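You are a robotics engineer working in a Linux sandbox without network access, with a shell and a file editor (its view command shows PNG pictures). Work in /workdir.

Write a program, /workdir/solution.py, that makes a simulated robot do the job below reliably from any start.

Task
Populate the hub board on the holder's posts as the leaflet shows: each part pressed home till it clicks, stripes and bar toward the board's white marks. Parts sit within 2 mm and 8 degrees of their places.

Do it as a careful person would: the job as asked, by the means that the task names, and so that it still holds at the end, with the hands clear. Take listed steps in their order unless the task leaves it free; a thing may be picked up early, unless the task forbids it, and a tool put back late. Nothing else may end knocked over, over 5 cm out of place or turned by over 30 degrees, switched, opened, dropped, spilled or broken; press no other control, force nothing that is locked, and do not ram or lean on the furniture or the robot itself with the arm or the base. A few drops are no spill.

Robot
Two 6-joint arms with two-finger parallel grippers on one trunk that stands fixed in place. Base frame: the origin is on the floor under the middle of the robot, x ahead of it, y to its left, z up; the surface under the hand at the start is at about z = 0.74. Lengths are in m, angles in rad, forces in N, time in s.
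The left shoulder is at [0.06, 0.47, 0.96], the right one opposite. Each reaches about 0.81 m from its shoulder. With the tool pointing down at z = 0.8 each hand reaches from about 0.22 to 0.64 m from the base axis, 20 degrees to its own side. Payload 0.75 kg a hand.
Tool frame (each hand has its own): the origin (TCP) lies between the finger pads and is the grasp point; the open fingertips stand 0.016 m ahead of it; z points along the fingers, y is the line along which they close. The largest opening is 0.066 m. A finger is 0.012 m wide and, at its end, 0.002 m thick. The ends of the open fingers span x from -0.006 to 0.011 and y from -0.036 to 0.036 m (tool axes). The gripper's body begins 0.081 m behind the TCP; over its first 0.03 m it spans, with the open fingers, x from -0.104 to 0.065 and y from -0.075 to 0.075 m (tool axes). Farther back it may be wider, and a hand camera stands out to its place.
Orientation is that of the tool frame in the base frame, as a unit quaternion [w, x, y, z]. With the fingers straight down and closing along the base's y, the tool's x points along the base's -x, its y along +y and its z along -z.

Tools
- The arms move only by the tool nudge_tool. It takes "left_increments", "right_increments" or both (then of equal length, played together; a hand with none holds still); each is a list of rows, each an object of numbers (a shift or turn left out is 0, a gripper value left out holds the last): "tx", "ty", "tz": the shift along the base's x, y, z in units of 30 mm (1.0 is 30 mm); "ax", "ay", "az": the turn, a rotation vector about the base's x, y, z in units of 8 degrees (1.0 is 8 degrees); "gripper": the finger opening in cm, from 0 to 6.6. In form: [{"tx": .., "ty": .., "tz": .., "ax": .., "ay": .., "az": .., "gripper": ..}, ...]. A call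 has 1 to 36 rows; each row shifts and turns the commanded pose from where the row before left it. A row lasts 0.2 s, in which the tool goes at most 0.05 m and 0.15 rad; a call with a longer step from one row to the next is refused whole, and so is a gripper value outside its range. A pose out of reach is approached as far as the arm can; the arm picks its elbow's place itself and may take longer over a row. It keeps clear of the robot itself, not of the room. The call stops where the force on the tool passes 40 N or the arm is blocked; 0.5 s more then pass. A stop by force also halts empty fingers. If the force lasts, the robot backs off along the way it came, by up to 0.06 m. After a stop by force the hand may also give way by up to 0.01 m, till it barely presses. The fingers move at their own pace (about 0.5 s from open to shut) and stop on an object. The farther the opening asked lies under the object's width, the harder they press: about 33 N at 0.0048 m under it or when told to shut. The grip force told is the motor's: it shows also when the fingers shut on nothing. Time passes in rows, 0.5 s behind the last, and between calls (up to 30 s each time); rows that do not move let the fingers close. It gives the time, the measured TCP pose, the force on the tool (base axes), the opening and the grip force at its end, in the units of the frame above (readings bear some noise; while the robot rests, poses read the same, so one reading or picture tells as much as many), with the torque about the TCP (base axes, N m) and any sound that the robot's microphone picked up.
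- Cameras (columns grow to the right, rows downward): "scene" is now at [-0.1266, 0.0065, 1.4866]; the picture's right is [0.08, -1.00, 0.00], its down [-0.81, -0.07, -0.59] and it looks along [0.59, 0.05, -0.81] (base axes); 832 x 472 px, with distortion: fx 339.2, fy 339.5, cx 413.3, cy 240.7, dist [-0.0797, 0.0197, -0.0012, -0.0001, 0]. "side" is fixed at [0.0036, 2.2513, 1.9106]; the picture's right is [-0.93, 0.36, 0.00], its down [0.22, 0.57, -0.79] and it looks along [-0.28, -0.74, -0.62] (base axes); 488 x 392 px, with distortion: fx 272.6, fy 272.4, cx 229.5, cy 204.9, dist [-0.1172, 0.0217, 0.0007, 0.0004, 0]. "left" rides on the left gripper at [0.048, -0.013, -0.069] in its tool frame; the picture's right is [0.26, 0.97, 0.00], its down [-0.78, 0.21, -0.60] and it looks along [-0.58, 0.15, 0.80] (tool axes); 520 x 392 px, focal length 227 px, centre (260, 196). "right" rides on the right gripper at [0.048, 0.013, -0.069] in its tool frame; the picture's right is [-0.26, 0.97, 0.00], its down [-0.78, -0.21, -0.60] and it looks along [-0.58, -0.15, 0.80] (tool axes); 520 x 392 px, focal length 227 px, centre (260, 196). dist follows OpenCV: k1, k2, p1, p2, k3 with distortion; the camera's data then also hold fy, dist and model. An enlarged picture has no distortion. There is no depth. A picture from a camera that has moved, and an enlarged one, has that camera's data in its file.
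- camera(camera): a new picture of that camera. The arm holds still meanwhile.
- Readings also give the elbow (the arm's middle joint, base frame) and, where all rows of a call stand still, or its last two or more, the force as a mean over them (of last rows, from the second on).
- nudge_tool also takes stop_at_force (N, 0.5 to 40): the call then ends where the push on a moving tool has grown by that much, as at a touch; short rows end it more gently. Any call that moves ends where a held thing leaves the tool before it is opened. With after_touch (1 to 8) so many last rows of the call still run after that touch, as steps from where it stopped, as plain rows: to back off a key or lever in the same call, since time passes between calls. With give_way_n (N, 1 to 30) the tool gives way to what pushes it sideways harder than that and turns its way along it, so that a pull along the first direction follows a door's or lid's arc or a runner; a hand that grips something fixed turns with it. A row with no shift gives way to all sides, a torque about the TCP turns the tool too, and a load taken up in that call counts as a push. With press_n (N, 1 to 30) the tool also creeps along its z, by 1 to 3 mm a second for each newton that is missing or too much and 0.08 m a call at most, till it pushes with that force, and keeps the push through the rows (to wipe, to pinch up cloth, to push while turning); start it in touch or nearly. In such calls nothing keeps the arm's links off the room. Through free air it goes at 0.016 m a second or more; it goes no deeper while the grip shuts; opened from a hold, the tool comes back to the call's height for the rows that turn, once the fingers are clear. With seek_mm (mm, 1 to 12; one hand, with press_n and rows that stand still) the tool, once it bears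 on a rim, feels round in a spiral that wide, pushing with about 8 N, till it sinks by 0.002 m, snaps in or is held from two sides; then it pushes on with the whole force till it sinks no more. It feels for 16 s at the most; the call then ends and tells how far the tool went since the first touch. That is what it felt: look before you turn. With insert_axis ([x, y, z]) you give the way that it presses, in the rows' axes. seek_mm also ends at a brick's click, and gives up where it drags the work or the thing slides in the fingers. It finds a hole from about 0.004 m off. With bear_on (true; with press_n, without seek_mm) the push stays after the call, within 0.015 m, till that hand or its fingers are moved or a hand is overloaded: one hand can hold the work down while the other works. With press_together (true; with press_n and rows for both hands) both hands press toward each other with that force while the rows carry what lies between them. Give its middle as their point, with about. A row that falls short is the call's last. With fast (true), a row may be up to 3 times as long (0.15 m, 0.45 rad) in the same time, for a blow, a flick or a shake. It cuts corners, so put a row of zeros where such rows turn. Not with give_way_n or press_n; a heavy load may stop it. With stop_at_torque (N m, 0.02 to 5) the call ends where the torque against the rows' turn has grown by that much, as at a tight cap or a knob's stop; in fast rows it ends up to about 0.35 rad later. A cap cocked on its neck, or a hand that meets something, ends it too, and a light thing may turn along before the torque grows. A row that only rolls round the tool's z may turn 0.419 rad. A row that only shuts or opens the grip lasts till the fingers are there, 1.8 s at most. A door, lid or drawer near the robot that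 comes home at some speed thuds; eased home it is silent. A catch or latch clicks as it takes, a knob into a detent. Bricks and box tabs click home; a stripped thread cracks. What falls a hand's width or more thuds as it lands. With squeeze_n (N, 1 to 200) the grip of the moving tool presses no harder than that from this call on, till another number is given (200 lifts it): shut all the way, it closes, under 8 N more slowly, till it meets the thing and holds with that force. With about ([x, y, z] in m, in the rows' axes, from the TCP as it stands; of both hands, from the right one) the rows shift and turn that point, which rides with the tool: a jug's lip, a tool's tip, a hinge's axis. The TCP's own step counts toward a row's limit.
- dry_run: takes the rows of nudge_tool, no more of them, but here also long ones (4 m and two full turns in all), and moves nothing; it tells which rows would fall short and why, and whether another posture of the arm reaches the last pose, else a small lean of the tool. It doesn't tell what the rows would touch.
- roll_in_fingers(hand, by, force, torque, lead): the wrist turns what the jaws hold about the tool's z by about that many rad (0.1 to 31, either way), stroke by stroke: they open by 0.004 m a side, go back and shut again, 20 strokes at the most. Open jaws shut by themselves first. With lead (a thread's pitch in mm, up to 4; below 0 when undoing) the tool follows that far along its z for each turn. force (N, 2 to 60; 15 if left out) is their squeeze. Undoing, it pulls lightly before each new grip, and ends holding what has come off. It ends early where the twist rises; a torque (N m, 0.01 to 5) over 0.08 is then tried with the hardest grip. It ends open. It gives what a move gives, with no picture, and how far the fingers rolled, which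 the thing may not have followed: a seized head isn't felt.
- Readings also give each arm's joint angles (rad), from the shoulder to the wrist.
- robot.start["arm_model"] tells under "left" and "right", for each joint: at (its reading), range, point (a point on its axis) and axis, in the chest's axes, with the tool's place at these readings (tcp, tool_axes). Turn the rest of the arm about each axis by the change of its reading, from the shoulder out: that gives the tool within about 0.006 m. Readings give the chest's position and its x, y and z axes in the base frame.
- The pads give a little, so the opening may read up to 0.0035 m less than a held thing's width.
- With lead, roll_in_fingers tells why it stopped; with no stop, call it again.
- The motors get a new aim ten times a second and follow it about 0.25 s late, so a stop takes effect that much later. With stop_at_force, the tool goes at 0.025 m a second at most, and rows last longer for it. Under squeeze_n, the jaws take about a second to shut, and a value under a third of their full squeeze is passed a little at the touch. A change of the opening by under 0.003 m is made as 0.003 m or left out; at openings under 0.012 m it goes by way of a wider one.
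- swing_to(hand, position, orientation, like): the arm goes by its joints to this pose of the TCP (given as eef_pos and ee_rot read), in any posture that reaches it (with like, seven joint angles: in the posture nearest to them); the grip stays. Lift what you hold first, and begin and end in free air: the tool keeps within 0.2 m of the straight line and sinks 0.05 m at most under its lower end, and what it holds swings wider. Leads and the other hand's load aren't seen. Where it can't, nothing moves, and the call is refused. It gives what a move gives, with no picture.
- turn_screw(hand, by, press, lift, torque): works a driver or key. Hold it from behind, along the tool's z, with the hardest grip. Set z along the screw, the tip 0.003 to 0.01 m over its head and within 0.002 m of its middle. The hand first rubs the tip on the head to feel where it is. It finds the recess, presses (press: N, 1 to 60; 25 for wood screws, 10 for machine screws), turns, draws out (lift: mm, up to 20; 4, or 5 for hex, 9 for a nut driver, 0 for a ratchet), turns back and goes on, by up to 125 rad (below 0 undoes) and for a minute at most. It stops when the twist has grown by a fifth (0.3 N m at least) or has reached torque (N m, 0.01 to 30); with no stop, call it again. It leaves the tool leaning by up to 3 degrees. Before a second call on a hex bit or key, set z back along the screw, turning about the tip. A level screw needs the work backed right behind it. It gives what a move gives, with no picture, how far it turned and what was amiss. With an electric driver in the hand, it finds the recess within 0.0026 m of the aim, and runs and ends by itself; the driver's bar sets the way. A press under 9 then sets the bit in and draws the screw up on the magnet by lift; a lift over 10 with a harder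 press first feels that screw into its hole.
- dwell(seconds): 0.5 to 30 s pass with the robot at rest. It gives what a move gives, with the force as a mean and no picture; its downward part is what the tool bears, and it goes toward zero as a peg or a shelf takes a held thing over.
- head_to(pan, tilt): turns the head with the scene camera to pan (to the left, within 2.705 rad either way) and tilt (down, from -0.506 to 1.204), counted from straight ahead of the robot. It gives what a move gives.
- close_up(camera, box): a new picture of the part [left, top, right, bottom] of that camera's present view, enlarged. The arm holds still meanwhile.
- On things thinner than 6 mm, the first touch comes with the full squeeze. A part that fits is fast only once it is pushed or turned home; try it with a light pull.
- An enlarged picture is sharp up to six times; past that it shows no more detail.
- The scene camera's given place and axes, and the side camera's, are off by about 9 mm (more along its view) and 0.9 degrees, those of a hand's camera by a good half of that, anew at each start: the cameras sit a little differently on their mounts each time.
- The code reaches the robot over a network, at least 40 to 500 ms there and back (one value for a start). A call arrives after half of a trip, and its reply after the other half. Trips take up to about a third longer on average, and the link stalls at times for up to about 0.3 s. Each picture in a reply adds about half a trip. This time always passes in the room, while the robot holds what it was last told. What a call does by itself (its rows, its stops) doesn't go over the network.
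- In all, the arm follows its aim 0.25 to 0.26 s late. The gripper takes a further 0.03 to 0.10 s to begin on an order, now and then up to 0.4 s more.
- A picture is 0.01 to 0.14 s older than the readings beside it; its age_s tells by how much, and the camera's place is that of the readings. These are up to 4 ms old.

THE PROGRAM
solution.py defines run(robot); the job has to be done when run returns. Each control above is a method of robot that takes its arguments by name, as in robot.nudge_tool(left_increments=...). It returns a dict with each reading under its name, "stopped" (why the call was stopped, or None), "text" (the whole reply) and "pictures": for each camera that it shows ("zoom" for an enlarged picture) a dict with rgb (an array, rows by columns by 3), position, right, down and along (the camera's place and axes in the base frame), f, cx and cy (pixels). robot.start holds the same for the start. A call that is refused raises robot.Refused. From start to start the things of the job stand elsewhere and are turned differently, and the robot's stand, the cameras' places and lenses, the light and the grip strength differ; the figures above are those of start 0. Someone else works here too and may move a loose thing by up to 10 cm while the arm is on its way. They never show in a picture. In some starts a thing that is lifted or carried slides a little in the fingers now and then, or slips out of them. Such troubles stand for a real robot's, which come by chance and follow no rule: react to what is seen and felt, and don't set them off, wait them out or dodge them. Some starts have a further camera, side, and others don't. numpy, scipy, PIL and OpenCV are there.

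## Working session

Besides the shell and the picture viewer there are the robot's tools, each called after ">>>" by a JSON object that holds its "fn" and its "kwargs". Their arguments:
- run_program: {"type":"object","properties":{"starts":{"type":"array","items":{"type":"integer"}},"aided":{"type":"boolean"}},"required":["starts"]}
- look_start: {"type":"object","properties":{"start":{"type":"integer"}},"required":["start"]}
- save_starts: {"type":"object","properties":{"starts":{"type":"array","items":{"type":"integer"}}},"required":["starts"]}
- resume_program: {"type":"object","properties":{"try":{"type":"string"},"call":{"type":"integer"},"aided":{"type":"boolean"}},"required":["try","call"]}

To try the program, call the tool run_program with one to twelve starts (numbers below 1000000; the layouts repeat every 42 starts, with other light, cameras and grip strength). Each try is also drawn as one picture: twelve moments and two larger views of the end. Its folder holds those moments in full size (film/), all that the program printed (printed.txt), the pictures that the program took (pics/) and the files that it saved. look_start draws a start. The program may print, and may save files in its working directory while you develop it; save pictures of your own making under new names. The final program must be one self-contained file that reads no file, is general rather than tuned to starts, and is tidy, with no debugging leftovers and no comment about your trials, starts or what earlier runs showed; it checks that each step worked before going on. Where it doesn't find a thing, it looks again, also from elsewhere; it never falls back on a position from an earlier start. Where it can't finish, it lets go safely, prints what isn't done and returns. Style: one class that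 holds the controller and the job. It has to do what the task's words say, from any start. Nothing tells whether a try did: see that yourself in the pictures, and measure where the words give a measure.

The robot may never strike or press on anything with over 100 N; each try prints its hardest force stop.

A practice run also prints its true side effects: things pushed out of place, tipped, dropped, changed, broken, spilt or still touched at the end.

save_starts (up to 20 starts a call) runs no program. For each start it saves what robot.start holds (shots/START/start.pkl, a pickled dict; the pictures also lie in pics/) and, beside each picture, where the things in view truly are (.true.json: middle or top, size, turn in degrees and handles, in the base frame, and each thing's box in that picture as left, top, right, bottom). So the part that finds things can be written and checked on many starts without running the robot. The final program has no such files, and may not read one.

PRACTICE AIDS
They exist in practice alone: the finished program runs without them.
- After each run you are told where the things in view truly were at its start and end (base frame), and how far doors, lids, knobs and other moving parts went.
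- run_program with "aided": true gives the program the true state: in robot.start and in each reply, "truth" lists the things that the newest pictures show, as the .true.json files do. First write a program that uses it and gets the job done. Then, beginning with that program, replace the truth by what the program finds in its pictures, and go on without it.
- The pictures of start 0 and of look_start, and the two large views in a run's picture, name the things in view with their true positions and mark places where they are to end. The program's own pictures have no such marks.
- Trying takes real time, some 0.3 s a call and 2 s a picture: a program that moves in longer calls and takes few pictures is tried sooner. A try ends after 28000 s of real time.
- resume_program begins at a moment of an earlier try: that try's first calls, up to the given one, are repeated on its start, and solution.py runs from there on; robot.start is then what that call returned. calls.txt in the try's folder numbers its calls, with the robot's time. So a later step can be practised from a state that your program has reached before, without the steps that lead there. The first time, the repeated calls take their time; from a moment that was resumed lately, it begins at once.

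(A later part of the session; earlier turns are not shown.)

>>> {"fn": "run_program", "kwargs": {"starts": [137,150,151,127,130,131,134,146,153,158,162,167], "aided": true}}

```text
start 137: the program ran to its end; ended at 3360 s after 1508 calls; force stops 0; side effects: none; picture: runs/046_start137/film.png
truly, at the start (base frame, m): large hub board middle [0.566, 0.195, 0.769], turned -90.0 degrees; upright usb socket middle [0.351, 0.233, 0.753], turned 93.0 degrees; box fuse middle [0.4, 0.015, 0.752], turned 34.0 degrees; square usb socket middle [0.64, 0.244, 0.755], turned -90.0 degrees; box fuse middle [0.329, 0.149, 0.742], turned 86.0 degrees; small capacitor middle [0.49, 0.242, 0.754], turned -30.0 degrees; large capacitor middle [0.422, 0.041, 0.756], turned -137.0 degrees; upright usb socket middle [0.427, 0.083, 0.753], turned 95.0 degrees; tall crystal middle [0.368, 0.093, 0.752], turned -156.0 degrees; small capacitor middle [0.351, 0.149, 0.754], turned -51.0 degrees; upright usb socket middle [0.559, -0.084, 0.753], turned -4.0 degrees; box fuse middle [0.33, -0.198, 0.742], turned 118.0 degrees; power jack middle [0.332, 0.178, 0.745], turned -73.0 degrees; chip module middle [0.595, -0.095, 0.756], turned -97.0 degrees; small capacitor middle [0.503, -0.21, 0.744], turned 148.0 degrees; box fuse middle [0.335, 0.062, 0.742], turned -32.0 degrees
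truly, at the end (base frame, m): large hub board middle [0.518, 0.047, 0.772], turned -90.0 degrees; upright usb socket middle [0.476, 0.061, 0.774], turned -90.0 degrees; small capacitor middle [0.514, 0.089, 0.773], turned -91.0 degrees; box fuse middle [0.495, 0.033, 0.772], turned 89.0 degrees; square usb socket middle [0.559, 0.083, 0.775], turned -90.0 degrees; box fuse middle [0.495, 0.061, 0.772], turned 90.0 degrees; small capacitor middle [0.514, 0.033, 0.773], turned -90.0 degrees; large capacitor middle [0.535, 0.077, 0.777], turned -91.0 degrees; upright usb socket middle [0.476, 0.005, 0.774], turned -91.0 degrees; tall crystal middle [0.534, 0.047, 0.774], turned 91.0 degrees; small capacitor middle [0.514, 0.061, 0.773], turned -91.0 degrees; upright usb socket middle [0.476, 0.089, 0.774], turned -89.0 degrees; box fuse middle [0.495, 0.005, 0.772], turned 90.0 degrees; power jack middle [0.559, 0.009, 0.774], turned -90.0 degrees; chip module middle [0.558, 0.046, 0.778], turned -90.0 degrees; small capacitor middle [0.514, 0.005, 0.773], turned -90.0 degrees
filled 18

start 150: the program ran to its end; ended at 3133 s after 1292 calls; force stops 0; side effects: none; picture: runs/046_start150/film.png
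truly, at the start (base frame, m): large hub board middle [0.566, 0.145, 0.769], turned -90.0 degrees; upright usb socket middle [0.352, 0.047, 0.753], turned 180.0 degrees; small capacitor middle [0.423, 0.065, 0.754], turned 26.0 degrees; square usb socket middle [0.387, -0.008, 0.755], turned -17.0 degrees; box fuse middle [0.332, -0.035, 0.742], turned -62.0 degrees; large capacitor middle [0.651, 0.191, 0.746], turned -70.0 degrees; upright usb socket middle [0.33, 0.009, 0.746], turned -43.0 degrees; tall crystal middle [0.616, -0.006, 0.752], turned -137.0 degrees; small capacitor middle [0.355, -0.041, 0.754], turned -15.0 degrees; upright usb socket middle [0.61, -0.141, 0.753], turned 56.0 degrees; box fuse middle [0.38, -0.214, 0.752], turned 126.0 degrees; power jack middle [0.534, -0.103, 0.755], turned 11.0 degrees; chip module middle [0.375, -0.162, 0.756], turned -54.0 degrees; small capacitor middle [0.339, -0.253, 0.744], turned -156.0 degrees; box fuse middle [0.35, -0.093, 0.752], turned -159.0 degrees; choke coil middle [0.383, -0.124, 0.756], turned 9.0 degrees
truly, at the end (base frame, m): large hub board middle [0.52, -0.007, 0.772], turned -90.0 degrees; upright usb socket middle [0.478, -0.021, 0.774], turned -91.0 degrees; small capacitor middle [0.516, 0.035, 0.773], turned -92.0 degrees; box fuse middle [0.497, -0.021, 0.772], turned 89.0 degrees; square usb socket middle [0.561, 0.03, 0.775], turned -90.0 degrees; box fuse middle [0.497, 0.035, 0.772], turned -90.0 degrees; small capacitor middle [0.516, -0.021, 0.773], turned -90.0 degrees; large capacitor middle [0.537, 0.023, 0.777], turned -91.0 degrees; upright usb socket middle [0.478, -0.049, 0.774], turned -90.0 degrees; tall crystal middle [0.536, -0.007, 0.774], turned -91.0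 degrees; small capacitor middle [0.516, -0.049, 0.773], turned -90.0 degrees; upright usb socket middle [0.478, 0.035, 0.774], turned -91.0 degrees; box fuse middle [0.497, -0.049, 0.772], turned 91.0 degrees; power jack middle [0.561, -0.044, 0.774], turned -90.0 degrees; chip module middle [0.56, -0.007, 0.778], turned -89.0 degrees; small capacitor middle [0.516, 0.007, 0.773], turned -90.0 degrees
filled 18

start 151: the program ran to its end; ended at 1592 s after 595 calls; force stops 0; side effects: none; picture: runs/046_start151/film.png
truly, at the start (base frame, m): large hub board middle [0.566, 0.145, 0.769], turned -90.0 degrees; upright usb socket middle [0.429, 0.049, 0.753], turned 6.0 degrees; small capacitor middle [0.38, 0.078, 0.754], turned -16.0 degrees; box fuse middle [0.388, -0.01, 0.752], turned -142.0 degrees; square usb socket middle [0.55, -0.102, 0.755], turned -73.0 degrees; box fuse middle [0.346, -0.01, 0.752], turned -15.0 degrees; large capacitor middle [0.49, 0.12, 0.756], turned 29.0 degrees; upright usb socket middle [0.344, 0.06, 0.753], turned 115.0 degrees; small capacitor middle [0.487, 0.178, 0.754], turned -42.0 degrees; upright usb socket middle [0.408, -0.155, 0.763], turned -90.0 degrees; box fuse middle [0.326, -0.251, 0.742], turned -11.0 degrees; power jack middle [0.355, 0.108, 0.755], turned 87.0 degrees; chip module middle [0.383, -0.182, 0.756], turned -84.0 degrees; small capacitor middle [0.537, -0.283, 0.744], turned -151.0 degrees; box fuse middle [0.433, 0.077, 0.752], turned 29.0 degrees; choke coil middle [0.333, -0.208, 0.746], turned 105.0 degrees
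truly, at the end (base frame, m): large hub board middle [0.521, -0.005, 0.772], turned -90.0 degrees; upright usb socket middle [0.429, 0.049, 0.753], turned 6.0 degrees; small capacitor middle [0.38, 0.078, 0.754], turned -16.0 degrees; box fuse middle [0.388, -0.01, 0.752], turned -142.0 degrees; square usb socket middle [0.55, -0.102, 0.755], turned -73.0 degrees; box fuse middle [0.346, -0.01, 0.752], turned -15.0 degrees; large capacitor middle [0.49, 0.12, 0.756], turned 29.0 degrees; upright usb socket middle [0.344, 0.06, 0.753], turned 115.0 degrees; small capacitor middle [0.487, 0.178, 0.754], turned -42.0 degrees; upright usb socket middle [0.408, -0.155, 0.763], turned -90.0 degrees; box fuse middle [0.326, -0.251, 0.742], turned -11.0 degrees; power jack middle [0.355, 0.108, 0.755], turned 89.0 degrees; chip module middle [0.398, 0.149, 0.764], turned -56.0 degrees; small capacitor middle [0.537, -0.283, 0.744], turned -151.0 degrees; box fuse middle [0.433, 0.077, 0.752], turned 29.0 degrees; choke coil middle [0.333, -0.208, 0.746], turned 105.0 degrees
Not done, as a step took too many tries: chip, crystal, fuse, fuse, fuse, fuse, small_cap, small_cap, small_cap, small_cap, coil, large_cap, jack, host, usb, usb, usb, usb.
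filled 0

start 127: the program ran to its end; ended at 3595 s after 1567 calls; force stops 0; side effects: none; picture: runs/046_start127/film.png
truly, at the start (base frame, m): large hub board middle [0.516, 0.245, 0.769], turned -90.0 degrees; upright usb socket middle [0.3, 0.31, 0.753], turned 61.0 degrees; small capacitor middle [0.349, 0.115, 0.754], turned 14.0 degrees; box fuse middle [0.378, 0.114, 0.752], turned 112.0 degrees; square usb socket middle [0.302, 0.086, 0.755], turned -22.0 degrees; box fuse middle [0.374, 0.088, 0.752], turned 73.0 degrees; small capacitor middle [0.404, 0.011, 0.754], turned 35.0 degrees; large capacitor middle [0.294, 0.008, 0.756], turned 144.0 degrees; upright usb socket middle [0.355, 0.04, 0.753], turned 81.0 degrees; tall crystal middle [0.305, 0.127, 0.752], turned 95.0 degrees; upright usb socket middle [0.321, -0.067, 0.753], turned 74.0 degrees; box fuse middle [0.421, -0.174, 0.742], turned 10.0 degrees; power jack middle [0.567, 0.034, 0.755], turned -79.0 degrees; chip module middle [0.544, -0.083, 0.756], turned -106.0 degrees; small capacitor middle [0.462, -0.132, 0.748], turned -109.0 degrees; box fuse middle [0.382, 0.049, 0.752], turned 60.0 degrees
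truly, at the end (base frame, m): large hub board middle [0.468, 0.095, 0.772], turned -90.0 degrees; upright usb socket middle [0.426, 0.137, 0.774], turned -89.0 degrees; small capacitor middle [0.464, 0.081, 0.773], turned -90.0 degrees; box fuse middle [0.445, 0.081, 0.772], turned 88.0 degrees; square usb socket middle [0.509, 0.132, 0.775], turned -90.0 degrees; box fuse middle [0.445, 0.137, 0.772], turned -90.0 degrees; small capacitor middle [0.464, 0.137, 0.773], turned -90.0 degrees; large capacitor middle [0.485, 0.125, 0.777], turned -89.0 degrees; upright usb socket middle [0.426, 0.081, 0.774], turned -91.0 degrees; tall crystal middle [0.484, 0.095, 0.774], turned -90.0 degrees; small capacitor middle [0.464, 0.109, 0.773], turned -90.0 degrees; upright usb socket middle [0.426, 0.053, 0.774], turned -90.0 degrees; box fuse middle [0.445, 0.053, 0.772], turned -91.0 degrees; power jack middle [0.509, 0.058, 0.774], turned -90.0 degrees; chip module middle [0.508, 0.095, 0.778], turned -90.0 degrees; small capacitor middle [0.464, 0.053, 0.773], turned -91.0 degrees
filled 18

start 130: the program ran to its end; ended at 3222 s after 1375 calls; force stops 0; side effects: none; picture: runs/046_start130/film.png
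truly, at the start (base frame, m): large hub board middle [0.516, 0.195, 0.769], turned -90.0 degrees; upright usb socket middle [0.364, 0.109, 0.753], turned 173.0 degrees; small capacitor middle [0.295, 0.171, 0.754], turned -80.0 degrees; box fuse middle [0.336, 0.122, 0.752], turned 8.0 degrees; square usb socket middle [0.328, 0.273, 0.748], turned -4.0 degrees; box fuse middle [0.438, 0.178, 0.752], turned -16.0 degrees; small capacitor middle [0.372, 0.015, 0.754], turned 2.0 degrees; large capacitor middle [0.311, 0.005, 0.756], turned 82.0 degrees; upright usb socket middle [0.365, 0.082, 0.753], turned 108.0 degrees; tall crystal middle [0.439, 0.222, 0.752], turned -115.0 degrees; small capacitor middle [0.332, -0.023, 0.754], turned -3.0 degrees; upright usb socket middle [0.282, -0.111, 0.747], turned 162.0 degrees; power jack middle [0.294, 0.064, 0.755], turned 175.0 degrees; chip module middle [0.494, -0.13, 0.756], turned -40.0 degrees; choke coil middle [0.552, -0.118, 0.756], turned -31.0 degrees; upright usb socket middle [0.315, -0.189, 0.743], turned -120.0 degrees
truly, at the end (base frame, m): large hub board middle [0.47, 0.045, 0.772], turned -90.0 degrees; upright usb socket middle [0.428, 0.003, 0.774], turned -91.0 degrees; small capacitor middle [0.466, 0.087, 0.773], turned -91.0 degrees; box fuse middle [0.447, 0.003, 0.772], turned -90.0 degrees; square usb socket middle [0.511, 0.082, 0.775], turned -90.0 degrees; box fuse middle [0.447, 0.059, 0.772], turned -90.0 degrees; small capacitor middle [0.466, 0.003, 0.773], turned -90.0 degrees; large capacitor middle [0.487, 0.075, 0.777], turned -91.0 degrees; upright usb socket middle [0.428, 0.031, 0.774], turned -90.0 degrees; tall crystal middle [0.486, 0.045, 0.774], turned 90.0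 degrees; small capacitor middle [0.466, 0.031, 0.773], turned -89.0 degrees; upright usb socket middle [0.428, 0.087, 0.774], turned -91.0 degrees; box fuse middle [0.447, 0.031, 0.772], turned 91.0 degrees; power jack middle [0.511, 0.008, 0.774], turned -90.0 degrees; chip module middle [0.51, 0.045, 0.778], turned -91.0 degrees; small capacitor middle [0.466, 0.059, 0.773], turned -91.0 degrees
filled 18

start 131: the program ran to its end; ended at 3358 s after 1488 calls; force stops 0; side effects: none; picture: runs/046_start131/film.png
truly, at the start (base frame, m): large hub board middle [0.516, 0.245, 0.769], turned -90.0 degrees; upright usb socket middle [0.338, 0.047, 0.753], turned 49.0 degrees; box fuse middle [0.332, -0.011, 0.752], turned 176.0 degrees; square usb socket middle [0.374, 0.008, 0.757], turned 178.0 degrees; box fuse middle [0.41, 0.012, 0.752], turned 95.0 degrees; large capacitor middle [0.613, 0.186, 0.746], turned -135.0 degrees; upright usb socket middle [0.341, 0.158, 0.753], turned -6.0 degrees; small capacitor middle [0.527, -0.012, 0.754], turned -33.0 degrees; upright usb socket middle [0.296, -0.087, 0.753], turned 14.0 degrees; power jack middle [0.574, 0.089, 0.755], turned 111.0 degrees; chip module middle [0.476, -0.089, 0.756], turned -94.0 degrees; box fuse middle [0.346, 0.07, 0.752], turned 161.0 degrees; choke coil middle [0.481, -0.048, 0.756], turned 69.0 degrees; upright usb socket middle [0.36, -0.191, 0.743], turned 142.0 degrees; hub kit board middle [0.441, 0.095, 0.752], turned -90.0 degrees; board holder middle [0.471, 0.095, 0.761], turned -90.0 degrees
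truly, at the end (base frame, m): large hub board middle [0.469, 0.095, 0.772], turned -90.0 degrees; upright usb socket middle [0.427, 0.137, 0.774], turned -90.0 degrees; small capacitor middle [0.465, 0.053, 0.773], turned -90.0 degrees; box fuse middle [0.446, 0.109, 0.772], turned 90.0 degrees; square usb socket middle [0.51, 0.132, 0.775], turned -89.0 degrees; box fuse middle [0.446, 0.137, 0.772], turned -91.0 degrees; small capacitor middle [0.465, 0.109, 0.773], turned -90.0 degrees; large capacitor middle [0.486, 0.125, 0.777], turned -90.0 degrees; upright usb socket middle [0.427, 0.109, 0.774], turned -90.0 degrees; tall crystal middle [0.485, 0.095, 0.774], turned -91.0 degrees; small capacitor middle [0.465, 0.081, 0.773], turned -90.0 degrees; upright usb socket middle [0.427, 0.053, 0.774], turned -90.0 degrees; box fuse middle [0.446, 0.081, 0.772], turned -91.0 degrees; power jack middle [0.51, 0.058, 0.774], turned -90.0 degrees; chip module middle [0.509, 0.095, 0.778], turned -90.0 degrees; small capacitor middle [0.465, 0.137, 0.773], turned -90.0 degrees
filled 18

start 134: the program ran to its end; ended at 3018 s after 1352 calls; force stops 0; side effects: none; picture: runs/046_start134/film.png
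truly, at the start (base frame, m): large hub board middle [0.516, 0.145, 0.769], turned -90.0 degrees; upright usb socket middle [0.38, 0.031, 0.753], turned -145.0 degrees; small capacitor middle [0.271, -0.008, 0.744], turned -137.0 degrees; box fuse middle [0.327, -0.023, 0.752], turned 35.0 degrees; square usb socket middle [0.284, 0.186, 0.751], turned -107.0 degrees; box fuse middle [0.359, 0.069, 0.752], turned 162.0 degrees; small capacitor middle [0.306, 0.028, 0.754], turned -15.0 degrees; large capacitor middle [0.321, 0.058, 0.756], turned 84.0 degrees; upright usb socket middle [0.3, -0.1, 0.753], turned 144.0 degrees; tall crystal middle [0.296, 0.134, 0.752], turned -128.0 degrees; small capacitor middle [0.328, -0.116, 0.754], turned -72.0 degrees; upright usb socket middle [0.476, -0.155, 0.753], turned 145.0 degrees; power jack middle [0.442, 0.106, 0.755], turned -58.0 degrees; chip module middle [0.401, -0.155, 0.758], turned -90.0 degrees; small capacitor middle [0.28, -0.191, 0.744], turned -96.0 degrees; box fuse middle [0.368, -0.039, 0.752], turned -95.0 degrees
truly, at the end (base frame, m): large hub board middle [0.47, -0.007, 0.772], turned -91.0 degrees; upright usb socket middle [0.428, -0.02, 0.774], turned -91.0 degrees; small capacitor middle [0.466, -0.021, 0.773], turned -91.0 degrees; box fuse middle [0.447, 0.007, 0.772], turned -91.0 degrees; square usb socket middle [0.512, 0.029, 0.775], turned -91.0 degrees; box fuse middle [0.447, -0.021, 0.772], turned -90.0 degrees; small capacitor middle [0.466, 0.007, 0.773], turned -91.0 degrees; large capacitor middle [0.487, 0.023, 0.777], turned -90.0 degrees; upright usb socket middle [0.429, 0.036, 0.774], turned -91.0 degrees; tall crystal middle [0.486, -0.007, 0.774], turned 89.0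 degrees; small capacitor middle [0.467, 0.035, 0.773], turned -91.0 degrees; upright usb socket middle [0.427, -0.048, 0.774], turned -91.0 degrees; box fuse middle [0.446, -0.049, 0.772], turned 88.0 degrees; power jack middle [0.51, -0.045, 0.774], turned -92.0 degrees; chip module middle [0.51, -0.008, 0.778], turned -91.0 degrees; small capacitor middle [0.465, -0.049, 0.773], turned -91.0 degrees
filled 18

start 146: the program ran to its end; ended at 4351 s after 1789 calls; force stops 3, the hardest at 40 N; side effects: none; picture: runs/046_start146/film.png
truly, at the start (base frame, m): large hub board middle [0.566, 0.195, 0.769], turned -90.0 degrees; upright usb socket middle [0.366, 0.041, 0.753], turned -119.0 degrees; box fuse middle [0.414, 0.075, 0.752], turned -111.0 degrees; square usb socket middle [0.389, 0.11, 0.755], turned 133.0 degrees; box fuse middle [0.358, -0.07, 0.752], turned -33.0 degrees; small capacitor middle [0.489, 0.14, 0.754], turned 15.0 degrees; large capacitor middle [0.633, 0.092, 0.756], turned 59.0 degrees; upright usb socket middle [0.352, -0.007, 0.753], turned 47.0 degrees; small capacitor middle [0.423, 0.103, 0.754], turned 36.0 degrees; upright usb socket middle [0.373, -0.132, 0.753], turned 118.0 degrees; box fuse middle [0.42, -0.213, 0.742], turned 133.0 degrees; power jack middle [0.33, 0.079, 0.745], turned -93.0 degrees; chip module middle [0.535, -0.117, 0.756], turned -105.0 degrees; small capacitor middle [0.531, -0.183, 0.744], turned 17.0 degrees; box fuse middle [0.333, 0.14, 0.742], turned -2.0 degrees; choke coil middle [0.587, -0.102, 0.756], turned 135.0 degrees
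truly, at the end (base frame, m): large hub board middle [0.515, 0.045, 0.772], turned -89.0 degrees; upright usb socket middle [0.473, 0.03, 0.774], turned -89.0 degrees; small capacitor middle [0.51, 0.087, 0.773], turned -90.0 degrees; box fuse middle [0.492, 0.059, 0.772], turned 90.0 degrees; square usb socket middle [0.372, 0.323, 0.746], turned 27.0 degrees; box fuse middle [0.492, 0.003, 0.772], turned -89.0 degrees; small capacitor middle [0.511, 0.059, 0.773], turned -90.0 degrees; large capacitor middle [0.531, 0.075, 0.777], turned -80.0 degrees; upright usb socket middle [0.473, 0.002, 0.774], turned -89.0 degrees; tall crystal middle [0.531, 0.045, 0.774], turned -92.0 degrees; small capacitor middle [0.511, 0.003, 0.773], turned -89.0 degrees; upright usb socket middle [0.472, 0.086, 0.774], turned -89.0 degrees; box fuse middle [0.492, 0.031, 0.772], turned -90.0 degrees; power jack middle [0.556, 0.009, 0.774], turned -86.0 degrees; chip module middle [0.555, 0.046, 0.778], turned -90.0 degrees; small capacitor middle [0.511, 0.031, 0.773], turned -90.0 degrees
Not done, as not all parts show on their seats: host.
filled 17

start 153: the program ran to its end; ended at 3303 s after 1426 calls; force stops 0; side effects: none; picture: runs/046_start153/film.png
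truly, at the start (base frame, m): large hub board middle [0.566, 0.195, 0.769], turned -90.0 degrees; upright usb socket middle [0.36, 0.041, 0.753], turned 44.0 degrees; box fuse middle [0.334, 0.179, 0.742], turned -27.0 degrees; square usb socket middle [0.419, 0.235, 0.764], turned -90.0 degrees; box fuse middle [0.375, 0.078, 0.752], turned -18.0 degrees; large capacitor middle [0.499, 0.252, 0.756], turned -31.0 degrees; upright usb socket middle [0.349, 0.249, 0.753], turned 55.0 degrees; tall crystal middle [0.368, 0.013, 0.752], turned -104.0 degrees; small capacitor middle [0.372, -0.067, 0.754], turned -60.0 degrees; upright usb socket middle [0.597, -0.134, 0.753], turned -121.0 degrees; power jack middle [0.541, -0.069, 0.755], turned -27.0 degrees; chip module middle [0.563, -0.119, 0.756], turned 65.0 degrees; small capacitor middle [0.505, -0.187, 0.744], turned 1.0 degrees; box fuse middle [0.349, 0.138, 0.752], turned -113.0 degrees; choke coil middle [0.375, -0.096, 0.756], turned 14.0 degrees; upright usb socket middle [0.431, -0.226, 0.743], turned -91.0 degrees
truly, at the end (base frame, m): large hub board middle [0.518, 0.045, 0.772], turned -89.0 degrees; upright usb socket middle [0.476, 0.058, 0.774], turned -89.0 degrees; small capacitor middle [0.514, 0.059, 0.773], turned -90.0 degrees; box fuse middle [0.495, 0.086, 0.772], turned -89.0 degrees; square usb socket middle [0.559, 0.082, 0.775], turned -89.0 degrees; box fuse middle [0.495, 0.03, 0.772], turned 91.0 degrees; small capacitor middle [0.514, 0.087, 0.773], turned -89.0 degrees; large capacitor middle [0.535, 0.075, 0.777], turned -92.0 degrees; upright usb socket middle [0.476, 0.03, 0.774], turned -89.0 degrees; tall crystal middle [0.534, 0.045, 0.774], turned 91.0 degrees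; small capacitor middle [0.515, 0.003, 0.773], turned -89.0 degrees; upright usb socket middle [0.476, 0.086, 0.774], turned -90.0 degrees; box fuse middle [0.496, 0.002, 0.772], turned 91.0 degrees; power jack middle [0.559, 0.008, 0.774], turned -90.0 degrees; chip module middle [0.558, 0.045, 0.778], turned -89.0 degrees; small capacitor middle [0.514, 0.031, 0.773], turned -89.0 degrees
filled 18

start 158: the program ran to its end; ended at 1205 s after 444 calls; force stops 0; side effects: none; picture: runs/046_start158/film.png
truly, at the start (base frame, m): large hub board middle [0.566, 0.195, 0.769], turned -90.0 degrees; upright usb socket middle [0.374, -0.013, 0.753], turned -109.0 degrees; small capacitor middle [0.347, 0.085, 0.754], turned 21.0 degrees; box fuse middle [0.422, 0.258, 0.752], turned -131.0 degrees; square usb socket middle [0.353, 0.179, 0.757], turned -159.0 degrees; small capacitor middle [0.315, -0.033, 0.744], turned -91.0 degrees; large capacitor middle [0.615, 0.098, 0.756], turned 65.0 degrees; upright usb socket middle [0.321, 0.241, 0.743], turned -178.0 degrees; tall crystal middle [0.386, -0.048, 0.752], turned 134.0 degrees; small capacitor middle [0.332, 0.04, 0.744], turned -108.0 degrees; upright usb socket middle [0.332, -0.103, 0.746], turned 89.0 degrees; power jack middle [0.593, -0.062, 0.755], turned -101.0 degrees; chip module middle [0.529, -0.091, 0.756], turned 153.0 degrees; small capacitor middle [0.441, -0.199, 0.744], turned 180.0 degrees; box fuse middle [0.432, -0.041, 0.752], turned 75.0 degrees; choke coil middle [0.379, -0.104, 0.756], turned -15.0 degrees
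truly, at the end (base frame, m): large hub board middle [0.54, 0.178, 0.772], turned -88.0 degrees; upright usb socket middle [0.374, -0.013, 0.753], turned -109.0 degrees; small capacitor middle [0.348, 0.085, 0.754], turned 21.0 degrees; box fuse middle [0.422, 0.258, 0.752], turned -131.0 degrees; square usb socket middle [0.353, 0.179, 0.755], turned -161.0 degrees; box fuse middle [0.647, 0.169, 0.742], turned 10.0 degrees; small capacitor middle [0.315, -0.033, 0.744], turned -91.0 degrees; large capacitor middle [0.615, 0.098, 0.756], turned 65.0 degrees; upright usb socket middle [0.321, 0.241, 0.743], turned -178.0 degrees; tall crystal middle [0.386, -0.048, 0.752], turned 134.0 degrees; small capacitor middle [0.332, 0.04, 0.744], turned -108.0 degrees; upright usb socket middle [0.33, -0.103, 0.743], turned 90.0 degrees; box fuse middle [0.503, -0.244, 0.742], turned -18.0 degrees; power jack middle [0.593, -0.063, 0.755], turned -99.0 degrees; chip module middle [0.529, -0.091, 0.756], turned 153.0 degrees; small capacitor middle [0.441, -0.199, 0.744], turned 180.0 degrees
Not done, as the holder is not in sight: chip, crystal, fuse, fuse, fuse, fuse, small_cap, small_cap, small_cap, small_cap, coil, large_cap, jack, host, usb, usb, usb, usb.
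filled 0

start 162: the program ran to its end; ended at 3356 s after 1433 calls; force stops 0; side effects: none; picture: runs/046_start162/film.png
truly, at the start (base frame, m): large hub board middle [0.516, 0.145, 0.769], turned -90.0 degrees; upright usb socket middle [0.326, 0.185, 0.763], turned -90.0 degrees; small capacitor middle [0.281, 0.058, 0.744], turned -65.0 degrees; box fuse middle [0.314, -0.002, 0.752], turned 173.0 degrees; square usb socket middle [0.323, 0.037, 0.755], turned -164.0 degrees; box fuse middle [0.431, 0.204, 0.752], turned 25.0 degrees; small capacitor middle [0.256, 0.194, 0.744], turned 70.0 degrees; large capacitor middle [0.299, 0.138, 0.757], turned -172.0 degrees; upright usb socket middle [0.342, 0.062, 0.753], turned 22.0 degrees; tall crystal middle [0.366, -0.009, 0.752], turned 133.0 degrees; small capacitor middle [0.281, 0.121, 0.744], turned 149.0 degrees; upright usb socket middle [0.405, -0.167, 0.761], turned -148.0 degrees; power jack middle [0.568, -0.107, 0.755], turned 35.0 degrees; chip module middle [0.515, -0.138, 0.756], turned 122.0 degrees; small capacitor middle [0.325, -0.286, 0.744], turned -2.0 degrees; box fuse middle [0.362, -0.081, 0.752], turned 31.0 degrees
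truly, at the end (base frame, m): large hub board middle [0.468, -0.005, 0.772], turned -90.0 degrees; upright usb socket middle [0.426, 0.009, 0.774], turned -91.0 degrees; small capacitor middle [0.464, -0.047, 0.773], turned -91.0 degrees; box fuse middle [0.445, -0.019, 0.772], turned -90.0 degrees; square usb socket middle [0.51, 0.032, 0.775], turned -91.0 degrees; box fuse middle [0.445, -0.047, 0.772], turned -90.0 degrees; small capacitor middle [0.464, -0.019, 0.773], turned -91.0 degrees; large capacitor middle [0.486, 0.025, 0.777], turned -90.0 degrees; upright usb socket middle [0.426, -0.047, 0.774], turned -90.0 degrees; tall crystal middle [0.484, -0.005, 0.774], turned -90.0 degrees; small capacitor middle [0.465, 0.037, 0.773], turned -90.0 degrees; upright usb socket middle [0.427, 0.037, 0.774], turned -90.0 degrees; box fuse middle [0.446, 0.037, 0.772], turned 90.0 degrees; power jack middle [0.509, -0.042, 0.774], turned -91.0 degrees; chip module middle [0.508, -0.005, 0.778], turned -90.0 degrees; small capacitor middle [0.464, 0.009, 0.773], turned -91.0 degrees
filled 18

start 167: the program ran to its end; ended at 3051 s after 1303 calls; force stops 2, the hardest at 40 N; side effects: none; picture: runs/046_start167/film.png
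truly, at the start (base frame, m): large hub board middle [0.516, 0.045, 0.769], turned -90.0 degrees; upright usb socket middle [0.37, -0.064, 0.753], turned 125.0 degrees; small capacitor middle [0.455, 0.169, 0.744], turned -127.0 degrees; box fuse middle [0.473, -0.202, 0.752], turned -9.0 degrees; square usb socket middle [0.26, 0.022, 0.75], turned -107.0 degrees; box fuse middle [0.338, 0.107, 0.752], turned 81.0 degrees; small capacitor middle [0.328, 0.041, 0.763], turned 109.0 degrees; large capacitor middle [0.345, -0.114, 0.756], turned 77.0 degrees; upright usb socket middle [0.568, -0.166, 0.753], turned 138.0 degrees; upright usb socket middle [0.482, -0.285, 0.753], turned 161.0 degrees; box fuse middle [0.299, -0.35, 0.742], turned -47.0 degrees; power jack middle [0.295, -0.072, 0.755], turned 159.0 degrees; chip module middle [0.311, -0.223, 0.756], turned 114.0 degrees; small capacitor middle [0.502, -0.368, 0.744], turned 20.0 degrees; box fuse middle [0.35, -0.154, 0.752], turned -23.0 degrees; choke coil middle [0.443, -0.255, 0.763], turned -90.0 degrees
truly, at the end (base frame, m): large hub board middle [0.47, -0.106, 0.772], turned -90.0 degrees; upright usb socket middle [0.428, -0.064, 0.774], turned -90.0 degrees; small capacitor middle [0.466, -0.092, 0.773], turned -90.0 degrees; box fuse middle [0.447, -0.12, 0.772], turned -91.0 degrees; square usb socket middle [0.511, -0.069, 0.775], turned -90.0 degrees; box fuse middle [0.447, -0.148, 0.772], turned -90.0 degrees; small capacitor middle [0.466, -0.064, 0.773], turned -90.0 degrees; large capacitor middle [0.487, -0.076, 0.777], turned -91.0 degrees; upright usb socket middle [0.428, -0.092, 0.774], turned -90.0 degrees; tall crystal middle [0.486, -0.106, 0.774], turned 89.0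 degrees; small capacitor middle [0.466, -0.148, 0.773], turned -90.0 degrees; upright usb socket middle [0.428, -0.12, 0.774], turned -89.0 degrees; box fuse middle [0.447, -0.092, 0.772], turned -91.0 degrees; power jack middle [0.511, -0.143, 0.774], turned -90.0 degrees; chip module middle [0.51, -0.106, 0.778], turned -90.0 degrees; small capacitor middle [0.466, -0.12, 0.773], turned -91.0 degrees
filled 18
```

```bash
cd /workdir; ls src dev tmp | head -150; wc -l src/*; cat tmp/tr.sh tmp/L.sh
```

```text
dev:
__pycache__
board.py
bot.py
ctl.py
dbg.py
driver.py
lib.py
main.py
vis.py
wrap.py

src:
a_geom.py
b_kit.py
c_vision.py
d_plan.py
e_job.py
f_find.py
g_parts.py

tmp:
L.sh
__pycache__
a.png
a.py
a.txt
allparts.pkl
allparts.py
b.py
b.txt
b2.py
b3.py
bench_hold.py
boardtop.npy
cal0.pkl
cal1.py
cal10.pkl
cal13.pkl
cal2.py
cal3.py
cal4.py
dist.py
e1.py
e2.py
e3.py
e4.py
e5.py
e6.py
e7.py
ed.py
f1.pkl
f1.py
f2.pkl
f2.py
f3.py
fits.pkl
foamL.npy
foamR.npy
g.py
g2.py
g3.py
g4.py
g5.py
g6.py
g7.py
g8.py
g9.py
id.py
id2.py
ins.py
m.png
m1.png
main_041b.py
mont.py
mos.pkl
plot.py
r1.py
r2.py
r3.py
r4.py
r5.py
r5b.py
rect.py
rect2.py
rect3.py
rect4.py
sag.py
sag2.py
seat
solution_045.py
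sp.py
src_042
src_044
state.pkl
steps.npy
steps.py
sum.sh
t1.py
t10.py
t2.py
t3.py
t4.py
t5.py
t6.py
t7.py
t8.py
t9.py
tr.sh
u1.py
u2.py
u3.py
u4.py
u5.py
u6.py
v1.py
v2.py
v3.py
v4.py
v5.py
v6.py
v7.py
v8.py
v9.py
w1.py
w2.py
w3.py
w4.py
w5.py
w6.py
w7.py
w8.py
x.npy
x1.py
x2.npy
x2.py
x3.py
x3a.txt
x3b.txt
x4.py
x5.py
x6.py
y1.py
y2.pkl
y2.py
y3.py
y4.py
y5.py
z.py
z1.py
   295 src/a_geom.py
   269 src/b_kit.py
   393 src/c_vision.py
   190 src/d_plan.py
   492 src/e_job.py
   269 src/f_find.py
   563 src/g_parts.py
  2471 total
#!/bin/sh
# per-seat durations and troubles
for r in "$@"; do echo "== $r"; awk '/ STAGE /{t=substr($2,2); if(name!="") printf "%s:%d%s ", name, t-t0, s; t0=t; name=$4 $5 $6; gsub(/[^a-z_0-9,-]/,"",name); sub(/,[-0-9]*,$/,"",name); sub(/,[-0-9]*$/,"",name); name=substr(name,1,5) (($4~/^\(/)?$5:""); s=""} / PUT /{s=s "p"} / HANDOVER /{s=s "h"} / TROUBLE /{s=s "!"} /GIVE UP/{s=s "X"} / END /{t=substr($2,2); printf "%s:%d%s\n", name, t-t0, s}' runs/$r/log.txt; done
#!/bin/sh
awk -v a=$2 -v b=$3 '$1>=a && $1<=b' /workdir/runs/$1/log.txt | grep -v "CK real" | sed 's/\[ */[/g; s/  */ /g' | cut -c1-${4:-200}
```

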